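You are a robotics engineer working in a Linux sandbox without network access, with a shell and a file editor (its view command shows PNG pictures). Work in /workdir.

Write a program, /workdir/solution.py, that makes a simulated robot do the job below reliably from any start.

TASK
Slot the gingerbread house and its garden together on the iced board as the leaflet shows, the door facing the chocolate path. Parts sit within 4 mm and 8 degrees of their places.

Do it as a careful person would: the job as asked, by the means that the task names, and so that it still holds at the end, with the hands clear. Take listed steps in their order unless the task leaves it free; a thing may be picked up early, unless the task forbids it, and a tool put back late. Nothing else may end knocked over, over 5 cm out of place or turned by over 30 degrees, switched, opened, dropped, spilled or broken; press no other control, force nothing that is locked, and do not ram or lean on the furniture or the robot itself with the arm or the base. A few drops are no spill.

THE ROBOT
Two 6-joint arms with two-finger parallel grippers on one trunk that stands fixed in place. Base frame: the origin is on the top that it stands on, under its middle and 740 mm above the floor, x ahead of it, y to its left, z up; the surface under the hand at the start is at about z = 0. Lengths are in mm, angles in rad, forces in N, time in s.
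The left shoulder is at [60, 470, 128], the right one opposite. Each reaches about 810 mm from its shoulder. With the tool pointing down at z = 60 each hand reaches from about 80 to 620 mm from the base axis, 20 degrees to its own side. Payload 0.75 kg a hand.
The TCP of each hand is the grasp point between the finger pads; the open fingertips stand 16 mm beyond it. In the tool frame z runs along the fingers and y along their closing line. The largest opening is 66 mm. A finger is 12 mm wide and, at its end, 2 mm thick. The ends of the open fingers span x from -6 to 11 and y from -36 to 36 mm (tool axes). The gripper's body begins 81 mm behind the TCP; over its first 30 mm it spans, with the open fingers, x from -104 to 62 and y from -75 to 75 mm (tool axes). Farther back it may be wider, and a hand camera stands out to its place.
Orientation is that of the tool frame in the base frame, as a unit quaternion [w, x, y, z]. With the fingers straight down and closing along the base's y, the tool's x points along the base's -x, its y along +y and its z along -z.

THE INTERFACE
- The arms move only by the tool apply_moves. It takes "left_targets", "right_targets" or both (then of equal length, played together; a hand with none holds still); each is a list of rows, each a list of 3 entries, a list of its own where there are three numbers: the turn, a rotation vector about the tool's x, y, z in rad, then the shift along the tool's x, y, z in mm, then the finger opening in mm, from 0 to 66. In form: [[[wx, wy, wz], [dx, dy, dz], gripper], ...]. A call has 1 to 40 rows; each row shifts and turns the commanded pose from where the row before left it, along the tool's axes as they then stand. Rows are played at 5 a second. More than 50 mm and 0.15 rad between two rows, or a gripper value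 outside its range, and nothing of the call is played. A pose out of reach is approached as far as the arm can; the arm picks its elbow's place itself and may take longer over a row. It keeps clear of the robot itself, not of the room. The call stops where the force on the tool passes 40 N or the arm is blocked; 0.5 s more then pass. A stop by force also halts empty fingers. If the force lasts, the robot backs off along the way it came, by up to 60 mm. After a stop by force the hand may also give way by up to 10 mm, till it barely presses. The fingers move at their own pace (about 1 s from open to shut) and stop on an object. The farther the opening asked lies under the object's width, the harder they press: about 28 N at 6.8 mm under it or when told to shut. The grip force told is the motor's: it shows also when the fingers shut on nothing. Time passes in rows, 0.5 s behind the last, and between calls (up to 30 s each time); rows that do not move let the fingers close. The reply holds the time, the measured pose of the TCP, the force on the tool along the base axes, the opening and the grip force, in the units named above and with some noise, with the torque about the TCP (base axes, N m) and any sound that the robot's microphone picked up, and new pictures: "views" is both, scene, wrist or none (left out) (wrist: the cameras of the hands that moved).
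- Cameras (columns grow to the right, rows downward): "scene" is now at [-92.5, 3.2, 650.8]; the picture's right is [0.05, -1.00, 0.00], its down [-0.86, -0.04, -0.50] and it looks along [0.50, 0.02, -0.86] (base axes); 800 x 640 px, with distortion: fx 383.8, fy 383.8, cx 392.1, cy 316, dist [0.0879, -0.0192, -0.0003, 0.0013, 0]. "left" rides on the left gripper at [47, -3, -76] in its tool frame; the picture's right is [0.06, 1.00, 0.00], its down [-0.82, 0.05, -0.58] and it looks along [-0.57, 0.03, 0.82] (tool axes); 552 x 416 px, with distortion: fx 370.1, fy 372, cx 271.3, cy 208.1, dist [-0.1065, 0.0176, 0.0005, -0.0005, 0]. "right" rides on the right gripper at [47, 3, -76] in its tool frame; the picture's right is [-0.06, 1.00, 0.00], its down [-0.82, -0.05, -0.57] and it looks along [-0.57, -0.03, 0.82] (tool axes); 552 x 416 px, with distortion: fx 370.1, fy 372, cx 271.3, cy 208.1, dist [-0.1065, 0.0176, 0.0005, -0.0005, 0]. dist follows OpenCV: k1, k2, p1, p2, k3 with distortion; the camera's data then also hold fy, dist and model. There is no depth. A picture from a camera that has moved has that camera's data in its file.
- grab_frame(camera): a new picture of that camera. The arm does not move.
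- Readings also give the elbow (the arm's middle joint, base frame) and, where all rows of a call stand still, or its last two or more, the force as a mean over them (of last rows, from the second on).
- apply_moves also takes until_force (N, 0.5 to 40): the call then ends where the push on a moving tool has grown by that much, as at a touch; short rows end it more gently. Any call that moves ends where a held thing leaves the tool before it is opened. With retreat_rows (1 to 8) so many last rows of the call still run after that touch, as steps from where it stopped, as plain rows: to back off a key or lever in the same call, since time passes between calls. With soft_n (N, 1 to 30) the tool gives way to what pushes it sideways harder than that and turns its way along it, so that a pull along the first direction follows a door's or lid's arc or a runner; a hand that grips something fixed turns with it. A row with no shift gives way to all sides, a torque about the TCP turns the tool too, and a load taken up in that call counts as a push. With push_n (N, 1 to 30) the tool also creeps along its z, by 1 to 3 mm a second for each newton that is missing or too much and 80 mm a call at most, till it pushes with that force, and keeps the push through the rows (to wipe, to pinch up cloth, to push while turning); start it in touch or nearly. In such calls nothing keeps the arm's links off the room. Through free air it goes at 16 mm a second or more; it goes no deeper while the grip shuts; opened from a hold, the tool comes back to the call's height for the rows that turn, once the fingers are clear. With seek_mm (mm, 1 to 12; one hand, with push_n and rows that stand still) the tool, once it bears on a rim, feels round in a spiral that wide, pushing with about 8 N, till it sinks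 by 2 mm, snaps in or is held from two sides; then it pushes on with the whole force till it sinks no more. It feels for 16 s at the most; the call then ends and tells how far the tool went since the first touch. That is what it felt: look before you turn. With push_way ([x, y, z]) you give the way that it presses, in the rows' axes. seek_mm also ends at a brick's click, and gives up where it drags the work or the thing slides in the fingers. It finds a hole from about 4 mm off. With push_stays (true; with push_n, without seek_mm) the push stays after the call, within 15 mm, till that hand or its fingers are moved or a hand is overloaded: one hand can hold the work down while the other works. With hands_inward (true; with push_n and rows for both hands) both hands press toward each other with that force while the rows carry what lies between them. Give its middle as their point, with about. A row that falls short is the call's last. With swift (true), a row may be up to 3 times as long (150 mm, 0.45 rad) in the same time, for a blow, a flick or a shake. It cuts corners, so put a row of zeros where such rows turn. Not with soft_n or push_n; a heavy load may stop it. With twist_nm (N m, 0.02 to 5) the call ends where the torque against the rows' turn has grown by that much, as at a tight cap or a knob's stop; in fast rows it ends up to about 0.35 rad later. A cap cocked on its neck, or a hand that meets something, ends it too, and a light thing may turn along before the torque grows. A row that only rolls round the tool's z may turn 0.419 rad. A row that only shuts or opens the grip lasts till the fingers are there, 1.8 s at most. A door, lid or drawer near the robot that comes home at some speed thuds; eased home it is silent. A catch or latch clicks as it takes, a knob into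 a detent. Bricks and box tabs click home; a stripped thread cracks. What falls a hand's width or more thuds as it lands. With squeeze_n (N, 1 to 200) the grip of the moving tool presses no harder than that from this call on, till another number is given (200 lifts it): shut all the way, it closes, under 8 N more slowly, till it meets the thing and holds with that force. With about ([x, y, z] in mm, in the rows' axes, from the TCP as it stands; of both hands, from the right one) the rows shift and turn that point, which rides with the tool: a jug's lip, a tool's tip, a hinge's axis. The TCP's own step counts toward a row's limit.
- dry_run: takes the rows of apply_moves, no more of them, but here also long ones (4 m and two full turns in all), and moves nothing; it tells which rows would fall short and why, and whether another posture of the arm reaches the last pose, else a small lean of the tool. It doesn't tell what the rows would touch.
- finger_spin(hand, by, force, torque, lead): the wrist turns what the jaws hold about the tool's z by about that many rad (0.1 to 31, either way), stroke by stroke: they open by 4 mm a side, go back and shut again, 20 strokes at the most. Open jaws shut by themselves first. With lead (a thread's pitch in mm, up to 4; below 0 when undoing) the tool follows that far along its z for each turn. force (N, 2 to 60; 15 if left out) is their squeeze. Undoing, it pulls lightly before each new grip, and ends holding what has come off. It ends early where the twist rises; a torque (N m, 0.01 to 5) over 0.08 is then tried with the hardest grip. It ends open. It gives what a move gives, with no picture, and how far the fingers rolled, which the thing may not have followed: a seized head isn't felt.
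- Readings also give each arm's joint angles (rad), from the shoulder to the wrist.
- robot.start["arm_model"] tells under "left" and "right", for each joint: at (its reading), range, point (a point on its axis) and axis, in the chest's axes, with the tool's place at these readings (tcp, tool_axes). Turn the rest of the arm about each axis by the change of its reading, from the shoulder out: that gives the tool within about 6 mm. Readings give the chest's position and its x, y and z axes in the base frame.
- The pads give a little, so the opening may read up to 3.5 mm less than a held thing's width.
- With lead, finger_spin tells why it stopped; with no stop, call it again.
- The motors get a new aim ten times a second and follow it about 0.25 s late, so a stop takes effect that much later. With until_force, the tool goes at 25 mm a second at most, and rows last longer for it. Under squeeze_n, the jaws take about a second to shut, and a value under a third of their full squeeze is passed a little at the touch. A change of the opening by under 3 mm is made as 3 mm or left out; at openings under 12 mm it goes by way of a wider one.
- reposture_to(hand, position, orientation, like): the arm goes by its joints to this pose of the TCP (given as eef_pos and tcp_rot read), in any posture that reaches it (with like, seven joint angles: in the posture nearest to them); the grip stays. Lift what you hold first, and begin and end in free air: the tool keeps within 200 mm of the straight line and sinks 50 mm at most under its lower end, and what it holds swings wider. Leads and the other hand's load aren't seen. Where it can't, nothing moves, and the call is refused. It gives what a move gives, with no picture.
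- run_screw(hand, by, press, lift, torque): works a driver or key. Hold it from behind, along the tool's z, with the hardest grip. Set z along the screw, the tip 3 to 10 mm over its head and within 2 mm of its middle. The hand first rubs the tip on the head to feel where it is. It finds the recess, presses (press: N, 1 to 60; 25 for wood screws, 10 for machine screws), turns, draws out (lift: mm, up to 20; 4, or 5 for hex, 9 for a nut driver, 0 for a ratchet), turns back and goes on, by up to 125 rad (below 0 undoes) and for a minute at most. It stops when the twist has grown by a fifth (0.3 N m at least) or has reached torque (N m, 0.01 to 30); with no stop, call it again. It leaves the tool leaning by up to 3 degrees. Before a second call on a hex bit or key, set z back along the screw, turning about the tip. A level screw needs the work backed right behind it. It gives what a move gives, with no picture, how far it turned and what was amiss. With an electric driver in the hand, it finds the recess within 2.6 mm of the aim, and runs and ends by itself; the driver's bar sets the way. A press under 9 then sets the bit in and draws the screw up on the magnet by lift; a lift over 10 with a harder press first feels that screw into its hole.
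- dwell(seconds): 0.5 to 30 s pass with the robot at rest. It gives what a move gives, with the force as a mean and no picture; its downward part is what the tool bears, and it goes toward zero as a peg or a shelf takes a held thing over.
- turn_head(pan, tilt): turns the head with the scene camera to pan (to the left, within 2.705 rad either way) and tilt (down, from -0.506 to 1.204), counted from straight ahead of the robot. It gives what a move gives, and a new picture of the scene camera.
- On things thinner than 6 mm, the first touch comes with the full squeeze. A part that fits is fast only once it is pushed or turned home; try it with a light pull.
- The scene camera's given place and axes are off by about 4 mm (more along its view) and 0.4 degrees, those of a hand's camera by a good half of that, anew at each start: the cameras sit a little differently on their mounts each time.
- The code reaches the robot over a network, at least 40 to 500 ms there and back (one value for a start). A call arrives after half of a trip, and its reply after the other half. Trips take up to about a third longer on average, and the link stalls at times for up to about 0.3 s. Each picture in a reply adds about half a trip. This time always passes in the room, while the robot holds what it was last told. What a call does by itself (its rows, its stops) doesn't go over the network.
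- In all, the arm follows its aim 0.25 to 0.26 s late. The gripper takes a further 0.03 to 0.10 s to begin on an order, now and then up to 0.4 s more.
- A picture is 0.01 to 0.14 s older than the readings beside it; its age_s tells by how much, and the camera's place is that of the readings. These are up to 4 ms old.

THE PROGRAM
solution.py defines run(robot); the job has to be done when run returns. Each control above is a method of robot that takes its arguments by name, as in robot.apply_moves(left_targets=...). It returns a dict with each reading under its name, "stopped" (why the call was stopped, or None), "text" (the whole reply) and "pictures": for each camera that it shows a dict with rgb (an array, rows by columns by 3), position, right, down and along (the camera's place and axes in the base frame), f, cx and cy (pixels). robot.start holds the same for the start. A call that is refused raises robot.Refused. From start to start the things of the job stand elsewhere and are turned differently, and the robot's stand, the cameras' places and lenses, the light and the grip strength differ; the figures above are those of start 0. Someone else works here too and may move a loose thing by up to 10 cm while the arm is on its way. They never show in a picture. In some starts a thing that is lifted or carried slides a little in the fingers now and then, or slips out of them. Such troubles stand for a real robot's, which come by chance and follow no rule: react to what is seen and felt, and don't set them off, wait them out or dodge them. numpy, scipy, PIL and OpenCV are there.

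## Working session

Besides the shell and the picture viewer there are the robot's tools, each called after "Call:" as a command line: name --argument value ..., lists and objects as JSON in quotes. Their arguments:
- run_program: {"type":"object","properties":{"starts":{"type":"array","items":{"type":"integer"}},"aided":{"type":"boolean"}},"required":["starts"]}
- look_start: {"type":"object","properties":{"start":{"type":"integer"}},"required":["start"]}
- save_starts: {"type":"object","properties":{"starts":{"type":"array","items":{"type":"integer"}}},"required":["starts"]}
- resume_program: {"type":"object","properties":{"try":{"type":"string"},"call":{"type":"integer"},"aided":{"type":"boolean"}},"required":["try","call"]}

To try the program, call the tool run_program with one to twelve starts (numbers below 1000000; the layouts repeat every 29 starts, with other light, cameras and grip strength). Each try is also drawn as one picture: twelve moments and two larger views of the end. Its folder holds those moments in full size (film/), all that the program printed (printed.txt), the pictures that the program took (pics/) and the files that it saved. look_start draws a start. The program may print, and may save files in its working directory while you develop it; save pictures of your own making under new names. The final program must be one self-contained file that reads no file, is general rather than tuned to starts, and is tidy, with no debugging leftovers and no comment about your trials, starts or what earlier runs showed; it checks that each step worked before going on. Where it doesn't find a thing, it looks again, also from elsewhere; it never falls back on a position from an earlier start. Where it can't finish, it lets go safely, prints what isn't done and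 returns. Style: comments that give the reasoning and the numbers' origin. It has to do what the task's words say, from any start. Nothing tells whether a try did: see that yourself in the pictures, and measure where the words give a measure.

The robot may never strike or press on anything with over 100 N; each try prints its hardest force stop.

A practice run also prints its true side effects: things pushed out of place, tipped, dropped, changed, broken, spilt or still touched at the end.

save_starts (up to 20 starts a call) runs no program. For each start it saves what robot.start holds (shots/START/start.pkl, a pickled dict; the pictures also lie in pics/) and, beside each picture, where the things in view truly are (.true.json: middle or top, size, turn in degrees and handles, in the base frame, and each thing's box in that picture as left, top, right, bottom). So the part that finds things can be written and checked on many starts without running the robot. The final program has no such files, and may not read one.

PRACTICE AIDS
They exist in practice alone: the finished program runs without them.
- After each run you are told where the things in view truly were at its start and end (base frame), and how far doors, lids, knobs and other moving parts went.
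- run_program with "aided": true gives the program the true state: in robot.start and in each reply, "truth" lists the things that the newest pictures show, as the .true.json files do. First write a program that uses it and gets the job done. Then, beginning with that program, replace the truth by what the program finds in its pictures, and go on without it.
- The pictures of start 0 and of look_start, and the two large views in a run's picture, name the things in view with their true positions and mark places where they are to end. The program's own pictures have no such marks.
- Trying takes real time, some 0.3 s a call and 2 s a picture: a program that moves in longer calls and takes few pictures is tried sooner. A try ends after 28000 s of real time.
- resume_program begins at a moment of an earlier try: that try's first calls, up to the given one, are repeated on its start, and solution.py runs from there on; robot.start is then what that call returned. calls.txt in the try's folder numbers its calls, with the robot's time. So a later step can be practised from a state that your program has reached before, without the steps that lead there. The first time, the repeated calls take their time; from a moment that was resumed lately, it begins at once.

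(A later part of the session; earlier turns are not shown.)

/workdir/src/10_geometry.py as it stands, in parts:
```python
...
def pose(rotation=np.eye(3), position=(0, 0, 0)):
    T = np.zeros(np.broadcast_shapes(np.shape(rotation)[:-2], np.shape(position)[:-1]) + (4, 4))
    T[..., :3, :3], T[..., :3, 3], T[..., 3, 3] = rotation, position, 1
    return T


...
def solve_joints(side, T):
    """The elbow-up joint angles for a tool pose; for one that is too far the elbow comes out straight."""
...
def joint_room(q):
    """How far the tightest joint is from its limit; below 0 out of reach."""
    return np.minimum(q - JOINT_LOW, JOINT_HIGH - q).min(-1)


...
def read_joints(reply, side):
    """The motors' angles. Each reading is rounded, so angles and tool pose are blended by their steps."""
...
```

```bash
cd /workdir; cat dev/xc.py; cat dev/xl.py; cat dev/t5.py dev/t6.py dev/t7.py; ls runs; python3 -c "
import json;t=json.load(open('shots/0/pics/000_scene.true.json'))
for x in t['things']: print({k:v for k,v in x.items() if k not in ('box',)})
print([k for k in t])"
```

```text
"exploration helpers: calibration on the board, friction-aware servo"
from an1 import *
def qest(o,s):
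    q=q6(o,s);p,R,J=fk(s,q,True)
    e=np.r_[(o[s+'_eef_pos']-p)/0.06,Rot.from_matrix(q2R(o[s+'_tcp_rot'])@R.T).as_rotvec()/0.0006,np.zeros(6)]
    return q+np.linalg.lstsq(np.vstack([J[:3]/0.06,J[3:]/0.0006,np.eye(6)/0.0008]),e,rcond=None)[0]
def FK(s,q): p,R=fk(s,q);return T_(R,p)
def IK(s,T): return ik(s,T[:3,3],T[:3,:3])
def calibrate(obs,B0):
    "obs: (side,q,X,T board in camera)"
    def f(x):
        B=B0@ex(np.r_[x[24:26],0,0,0,x[26]/1000]);r=[]
        for s,q,X,T in obs:
            k=0 if s=='left' else 12
            Tc=FK(s,q+x[k:k+6]/1000)@ex(x[k+6:k+12]*[1,1,1,.001,.001,.001])@X
            d=inv(B)@Tc@T;c=ap(inv(T),np.array([0,0,180.]))
            r.append(np.r_[ap(d,c)-c,lg(d)[3:]*200]/0.25)
        return np.r_[np.ravel(r),x/np.r_[np.tile([20,15,15,45,45,45,2,2,2,4,4,4],2),5,5,30]]
    s=least_squares(f,np.zeros(27));x=s.x
    print('calib',x.round(1),s.fun[:-27].std())
    return x,B0@ex(np.r_[x[24:26],0,0,0,x[26]/1000])
class CArm(Arm):
    def __init__(s,robot,side):
        super().__init__(robot,side);s.off=np.zeros(6);s.o=robot.start
        s.X=inv(T_(s.R,s.p))@camT(robot.start['pictures'][side])
    def play(s,*a,**k):
        o=super().play(*a,**k);s.o=o;s.q=qest(o,s.side)
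        if o['stopped']: s.p,s.R=s.pm,s.Rm
        LOG[-1].update(T=s.T(),Tc=s.T()@s.X)
        return o
    def T(s): return FK(s.side,s.q+s.off)
    def to(s,T,**k):
        q=IK(s.side,T)
        return s.go(*fk(s.side,q-s.off),**k)
    def servo(s,T,n=4,**k):
        qd=IK(s.side,T)-s.off
        for i in range(n):
            e=qd-s.q;u=ik(s.side,s.p,s.R)-s.q
            d=lg(inv(T)@s.T())
            if np.linalg.norm(d[:2])<0.7 and abs(d[2])<1.5 and np.linalg.norm(d[3:])<0.01: break
            up=np.array([3,12,2,3,5,3])*.001;dn=-np.array([3,16,5,3,4,3])*.001
            u=np.where(e>0.0015,np.maximum(u,up),np.where(e<-0.0015,np.minimum(u,dn),u))
            s.play([fk(s.side,qd+u)]*2,tag='servo')
        print('servo',i,lg(inv(T)@s.T()).round(3))
def truth(o):
    t=o['truth'];return t['things'] if isinstance(t,dict) else t
def setup(robot):
    LOG.append(dict(tag='start',o=robot.start,side=None))
    b=[t for t in truth(robot.start) if t['name'].startswith('iced')][0];B=T_(Rz(b['yaw']),[*b['centre'][:2],0])
    A={s:CArm(robot,s) for s in('left','right')}
    home={'left':[300,380,260],'right':[300,-400,260]}
    for s in A: A[s].go(home[s],DOWN)
    obs=[]
    for s,sg in (('left',1),('right',-1)):
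        a=A[s];a.go([290,sg*160,200],DOWN);os_=[]
        for yaw,tilt,az,dist in ((-20,0,0,230),(-140,0,0,230),(-80,25,-60,250),(40,28,-110,220),(40,30,-30,200)):
            R=Rz(az*sg)@Ry(-tilt)@Rz(-az*sg)@Rz(yaw*sg)@DOWN
            o=a.look([b['centre'][0]-30,b['centre'][1]+(sg*40-10),26],R,dist,tag='cal')
            if o: os_.append((o,a.q))
        fing=fingmask([o['pictures'][s] for o,q in os_])
        for o,q in os_:
            p=o['pictures'][s];c=camT(p);best=None
            for y in (-4,-2,0,2,4):
                T,n,e=fitcam(p,inv(T_(np.eye(3),c[:3,3])@T_(Rz(y))@T_(c[:3,:3]))@B,P,N,fing,(30,20,12,6,3,2))
                if best is None or n/(e+0.2)>best[1]/(best[2]+0.2): best=T,n,e
            print(s,best[1:])
            if best[1]>80 and best[2]<0.35: obs.append((s,q,a.X,best[0]))
        a.go([290,sg*160,200],DOWN);a.go(home[s],DOWN)
    x,B=calibrate(obs,B)
    for s,k in (('left',0),('right',12)):
        A[s].off=x[k:k+6]/1000;A[s].X=ex(x[k+6:k+12]*[1,1,1,.001,.001,.001])@A[s].X
    print('board',B[:3,3],np.degrees(lg(B)[5]))
    return A['left'],A['right'],B
def viewT(a,target,R,dist,ang=22):
    ray=np.array([-np.sin(np.radians(ang)),0,np.cos(np.radians(ang))])
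    return T_(R,np.array(target)-R@(np.array([47,0,-76])+dist*ray))
import numpy as np, os, sys, pickle, time
from scipy.spatial.transform import Rotation as Rot
from kin import *
np.set_printoptions(suppress=True,linewidth=200)
def q2R(q): return Rot.from_quat([q[1],q[2],q[3],q[0]]).as_matrix()
DOWN=np.diag([-1.,1,-1])
def Rz(d): return Rot.from_euler('z',d,degrees=True).as_matrix()
def Ry(d): return Rot.from_euler('y',d,degrees=True).as_matrix()
def Rx(d): return Rot.from_euler('x',d,degrees=True).as_matrix()
LOG=[]
def save(): pickle.dump(LOG,open('log.pkl','wb'))
class Arm:
    def __init__(s,robot,side):
        s.r=robot;s.side=side
        s.p=np.array(robot.start[side+'_eef_pos']);s.R=q2R(robot.start[side+'_tcp_rot']);s.g=66
    def play(s,poses,views='none',tag='',**k):
        rows=[]
        for p,R in poses:
            rows.append([Rot.from_matrix(s.R.T@R).as_rotvec().tolist(),(s.R.T@(p-s.p)).tolist(),s.g]);s.p,s.R=p,R
        while len(rows)>40:
            s.r.apply_moves(**{s.side+'_targets':rows[:38]});rows=rows[38:]
        o=s.r.apply_moves(**{s.side+'_targets':rows},views=views,**k)
        pm=np.array(o[s.side+'_eef_pos']);Rm=q2R(o[s.side+'_tcp_rot']);s.pm=pm;s.Rm=Rm
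        print(len(LOG),tag,s.side,'t',o['t'],'cmd',p.round(1),'err',(pm-p).round(1),np.degrees(Rot.from_matrix(Rm@R.T).as_rotvec()).round(1),o['stopped'],o[s.side+'_ft_force'],o[s.side+'_finger_gap'])
        LOG.append(dict(side=s.side,p=p,R=R,o=o,tag=tag))
        return o
    def go(s,p,R,g=None,step=30,still=1,joint=True,**k):
        if g is not None:s.g=g
        p=np.array(p,float)
        if not ok(s.side,p,R): print('UNREACHABLE',k.get('tag'),p,ik(s.side,p,R)); return None
        q0=ik(s.side,s.p,s.R);q1=ik(s.side,p,R)
        n=int(max(1,np.ceil(np.linalg.norm(p-s.p)/step)))
        while True:
            if joint: P=[fk(s.side,q0+(q1-q0)*i/n) for i in range(n+1)]
            else:
                w=Rot.from_matrix(s.R.T@R).as_rotvec()
                P=[(s.p+(p-s.p)*i/n,s.R@Rot.from_rotvec(w*i/n).as_matrix()) for i in range(n+1)]
            if all(np.linalg.norm(a[0]-b[0])<=step*1.2 and Rot.from_matrix(a[1].T@b[1]).magnitude()<0.14 for a,b in zip(P,P[1:])): break
            n+=1
        return s.play(P[1:]+[P[-1]]*still,**k)
    def look(s,target,R,dist,tag='',ang=22):
        "put target on a ray in the upper middle of the picture, dist from the camera"
        ray=np.array([-np.sin(np.radians(ang)),0,np.cos(np.radians(ang))])
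        pt=np.array([47,0,-76])+dist*ray
        return s.go(np.array(target)-R@pt,R,views='wrist',tag=tag)
from lib import *
from scipy.ndimage import map_coordinates
K=pickle.load(open(f'runs/012_start15/log.pkl','rb'));K2=pickle.load(open(f'runs/012_start21/log.pkl','rb'));K3=pickle.load(open(f'runs/012_start7/log.pkl','rb'))
sh=KINDS['lollipop'].shape;sh.marks=sh.marks[sh.marks['colour']!=WHITE]
ims=[]
for K,idx,T in ((K,(26,29),shift((411,-124,4.5))@spin(Z,-96)@spin(X,-90)@shift((0,0,-36.5))),(K,(28,29),shift((474,-191,9))@spin(Z,-50)@spin(X,-80)@spin(Z,30)@shift((0,0,-36.5))),(K,(28,29),shift((474,-191,9))@spin(Z,-50)@spin(X,-80)@spin(Z,-30)@shift((0,0,-36.5))),(K2,(25,),level(310,-222,8,-90)),(K3,(25,),level(310,-169,8,-90))):
    vs=[logview(K[i]) for i in idx];p=Part('lollipop',T)
    s=locate(vs,p,[],Doubt(p,shift(p.middle()),4,10 if len(idx)>1 else 3));v=vs[0]
    sg=np.sign(apply(inverse(p.T),v.T[:3,3])[1])
    g=grid(np.arange(16,-16,-.1),np.arange(-16,16,.1));P=np.c_[-sg*g[:,1],np.full(len(g),sg*4.6),58+g[:,0]]
    uv=v.pixels(apply(inverse(v.T)@p.T,P)).reshape(320,320,2).astype(np.float32);im=cv2.remap(v.rgb,uv,None,cv2.INTER_CUBIC)
    G=im[...,1].astype(float);best=[]
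    r=np.arange(3,12,.1)
    for k in np.r_[np.arange(-40,-20,.5),np.arange(20,40,.5)]:
        for ph in range(0,120,3):
            for dx,dy in grid([-5,0,5],[-5,0,5]):
                a=(ph+k*(r-8)+np.array([[0],[120],[240]]))*DEG
                best.append((G[(160+dy-10*r*np.sin(a)).astype(int),(160+dx+10*r*np.cos(a)).astype(int)].mean(),k,ph,dx,dy))
    print(round(s,2),sg,np.array(max(best)),p.T[:3,1]);ims.append(im)
montage(ims,5)
from lib import *
ims=[]
for n in range(29):
    s=pickle.load(open(f'shots/{n}/start.pkl','rb'))
    p=s['pictures']['scene'];rs=sum([arm_solids(a,read_joints(s,a),66) for a in('left','right')],[])
    v=View(p,camera_pose(p),rs);th=Thing('leaflet',leaflet_shape())
    spots=grid(np.arange(400,600,8),np.arange(-300,300,8),[0])
    poses=(shift(spots)[:,None]@spin(Z,np.arange(-120,-59,3))).reshape(-1,4,4)
    sc=hunt(v,th,[],poses,(4,4,1),(.2,.2,2),8)
    print(n,round(sc,2),th.T[:2,3].round(),round(turn_of(th.T)[2]/DEG))
    g=grid(np.arange(190,0,-.8),np.arange(-210,210,.8));P=np.c_[g[:,1],0*g[:,0],g[:,0]]
    uv=v.pixels(apply(inverse(v.T)@th.T@spin(X,-30),P)).reshape(238,-1,2).astype(np.float32)
    ims.append(label(cv2.remap(v.rgb,uv,None,cv2.INTER_CUBIC),str(n)))
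montage(ims[:15],3,'tmp/m.png');montage(ims[15:],3,'tmp/m2.png')
from lib import *
for f in sorted(glob.glob('runs/0*/log.pkl')):
    K=pickle.load(open(f,'rb'))
    if not isinstance(K[0],dict): continue
    last=None;print(f,len(K))
    for i,l in enumerate(K):
        o=l['o']
        if not o.get('truth'): continue
        tr=truth_of(o)
        if last is None: last=[dict(t) for t in tr];continue
        for t in tr:
            c=[u for u in last if u['name']==t['name']]
            if not c: last.append(dict(t));continue
            u=min(c,key=lambda u:norm(np.subtract(u['centre'],t['centre'])))
            if norm(np.subtract(u['centre'],t['centre']))>4 and f[5:8] in('012','007','005','006','004'):
                print('  ',i,l.get('tag'),o['t'],t['name'],u['centre'],t['centre'],o['stopped']);u.update(t)
002_start1
004_start21
005_start21
006_start21
007_start13
007_start21
008_start21
009_start21
010_start21
011_start21
012_start15
012_start21
012_start7
013_start21
014_start21
015_start21
016_start21
{'name': 'iced house board', 'centre': [325.0, 35.0, 13.0], 'size': [300.0, 240.0, 26.0], 'yaw': -90.0, 'tilt': 0, 'foot_top_z': [0.0, 26.0]}
{'name': 'gingerbread side wall', 'centre': [299.0, 388.0, 54.0], 'size': [124.0, 8.0, 92.0], 'yaw': -80.0, 'tilt': 0, 'foot_top_z': [8.0, 100.0]}
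{'name': 'door gable', 'centre': [348.0, 396.0, 67.0], 'size': [130.0, 8.0, 117.0], 'yaw': -80.0, 'tilt': 0, 'foot_top_z': [8.0, 125.0]}
{'name': 'gingerbread roof panel', 'centre': [265.0, -364.0, 32.0], 'size': [92.0, 140.0, 28.0], 'yaw': 7.0, 'tilt': 0, 'foot_top_z': [18.0, 46.0]}
{'name': 'biscuit tree', 'centre': [418.0, 286.0, 56.0], 'size': [52.0, 8.0, 95.0], 'yaw': -80.0, 'tilt': 0, 'foot_top_z': [8.0, 103.0]}
{'name': 'biscuit fence', 'centre': [399.0, -218.0, 33.0], 'size': [72.0, 8.0, 50.0], 'yaw': -83.0, 'tilt': 0, 'foot_top_z': [8.0, 58.0]}
{'name': 'lollipop', 'centre': [267.0, -155.0, 5.0], 'size': [30.0, 9.0, 73.0], 'yaw': 137.0, 'tilt': 90, 'foot_top_z': [0.0, 9.0]}
{'name': 'gingerbread side wall', 'centre': [250.0, 379.0, 54.0], 'size': [124.0, 8.0, 92.0], 'yaw': -80.0, 'tilt': 0, 'foot_top_z': [8.0, 100.0]}
{'name': 'window gable', 'centre': [398.0, 405.0, 67.0], 'size': [130.0, 8.0, 117.0], 'yaw': -80.0, 'tilt': 0, 'foot_top_z': [8.0, 125.0]}
{'name': 'gingerbread roof panel', 'centre': [384.0, -349.0, 32.0], 'size': [92.0, 140.0, 28.0], 'yaw': 7.0, 'tilt': 0, 'foot_top_z': [18.0, 46.0]}
{'name': 'biscuit tree', 'centre': [369.0, 278.0, 56.0], 'size': [52.0, 8.0, 95.0], 'yaw': -80.0, 'tilt': 0, 'foot_top_z': [8.0, 103.0]}
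{'name': 'biscuit fence', 'centre': [349.0, -224.0, 33.0], 'size': [72.0, 8.0, 50.0], 'yaw': -83.0, 'tilt': 0, 'foot_top_z': [8.0, 58.0]}
{'name': 'lollipop', 'centre': [390.0, -118.0, 31.0], 'size': [30.0, 9.0, 73.0], 'yaw': 138.0, 'tilt': 90, 'foot_top_z': [26.0, 35.0]}
{'name': 'gingerbread chimney', 'centre': [295.0, -227.0, 41.0], 'size': [38.0, 28.0, 46.0], 'yaw': -94.0, 'tilt': 0, 'foot_top_z': [18.0, 64.0]}
{'name': 'gingerbread man', 'centre': [319.0, 269.0, 54.0], 'size': [55.0, 8.0, 92.0], 'yaw': -80.0, 'tilt': 0, 'foot_top_z': [8.0, 100.0]}
{'name': 'biscuit snowman', 'centre': [270.0, 261.0, 54.0], 'size': [42.0, 8.0, 91.0], 'yaw': -80.0, 'tilt': 0, 'foot_top_z': [8.0, 99.0]}
['time_s', 'things']
```

View /workdir/shots/0/pics/000_scene.png

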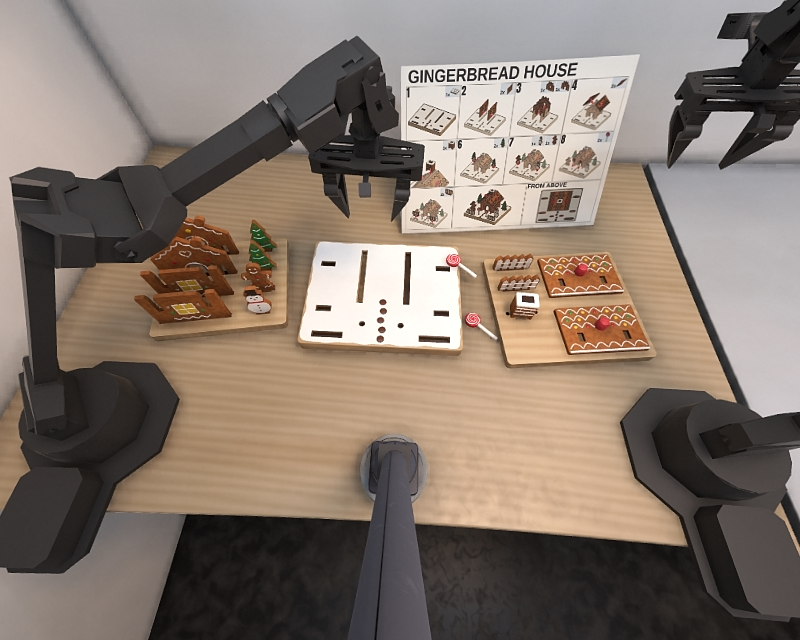

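```bash
cd /workdir; df -h . | tail -1; du -sh runs; ls runs/016_start21 runs/016_start21/pics | head -40; head -5 runs/016_start21/calls.txt | cut -c1-250; python3 - <<'E'
import sys;sys.path.insert(0,'dev')
from lib import *
for z in (260,300,330):
  for x in (280,300,330):
    print(z,x,solve_joints('left',pose(np.diag([-1.,1,-1]),(x,390,z))))
for n in range(0,40,3):
    s=pickle.load(open(f'shots/{n}/start.pkl','rb'));print(n,s['left_eef_pos'],s['right_eef_pos'],s['head pan, tilt'],[round(joint_room(read_joints(s,a)),2) for a in OTHER])
E
```

```text
/dev/vda        252G  2.4G   79G   3% /
722M	runs
runs/016_start21:
calls.txt
film
film.png
log.pkl
pics
printed.txt
solution.py

runs/016_start21/pics:
000_left.json
000_left.png
000_right.json
000_right.png
000_scene.json
000_scene.png
1 0.8 s reposture_to
2 8.3 s apply_moves
3 9.3 s apply_moves
4 10.3 s apply_moves
5 11.2 s apply_moves
260 280 [-0.35 -0.41  1.87  0.    1.68 -0.35]
260 300 [-0.32 -0.35  1.82  0.    1.67 -0.32]
260 330 [-0.29 -0.25  1.73  0.    1.66 -0.29]
300 280 [-0.35 -0.38  1.71  0.    1.81 -0.35]
300 300 [-0.32 -0.32  1.66  0.    1.8  -0.32]
300 330 [-0.29 -0.23  1.58  0.    1.79 -0.29]
330 280 [-0.35 -0.36  1.59  0.    1.91 -0.35]
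330 300 [-0.32 -0.3   1.54  0.    1.9  -0.32]
330 330 [-0.29 -0.2   1.45  0.    1.9  -0.29]
0 [349.7, 58.6, 218.1] [413.4, -412.9, 270.7] [0.047, 1.044] [np.float64(0.27), np.float64(0.37)]
3 [396.2, 470.3, 272.1] [319.6, -339.9, 277.0] [0.016, 0.82] [np.float64(0.38), np.float64(0.38)]
6 [395.6, 469.5, 204.1] [274.1, -316.4, 326.6] [-0.016, 0.976] [np.float64(0.61), np.float64(0.2)]
9 [352.5, 37.4, 217.8] [288.5, -205.3, 284.8] [0.033, 0.843] [np.float64(0.12), np.float64(0.33)]
12 [346.6, 74.8, 217.7] [339.1, -245.6, 244.2] [0.075, 0.983] [np.float64(0.33), np.float64(0.46)]
15 [281.7, 70.3, 270.1] [294.1, -198.5, 303.6] [0.091, 1.038] [np.float64(0.21), np.float64(0.26)]
18 [289.3, 15.4, 219.9] [391.7, -363.7, 222.5] [0.106, 1.066] [np.float64(0.24), np.float64(0.55)]
21 [289.7, 19.9, 218.7] [325.7, -262.5, 283.5] [0.129, 0.857] [np.float64(0.26), np.float64(0.34)]
24 [351.3, 47.6, 217.7] [358.6, -401.1, 296.8] [0.024, 1.129] [np.float64(0.22), np.float64(0.31)]
27 [289.3, 21.1, 219.3] [365.2, -321.8, 254.8] [0.089, 0.927] [np.float64(0.26), np.float64(0.44)]
30 [347.1, 73.7, 218.7] [368.8, -345.2, 296.3] [0.028, 0.888] [np.float64(0.32), np.float64(0.3)]
33 [289.6, 15.2, 218.5] [394.9, -308.6, 220.1] [0.079, 1.098] [np.float64(0.24), np.float64(0.53)]
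36 [290.3, 7.9, 219.0] [275.2, -222.1, 314.4] [-0.021, 1.152] [np.float64(0.2), np.float64(0.24)]
39 [289.3, 22.4, 218.6] [291.1, -300.3, 347.3] [0.03, 0.878] [np.float64(0.27), np.float64(0.13)]
```

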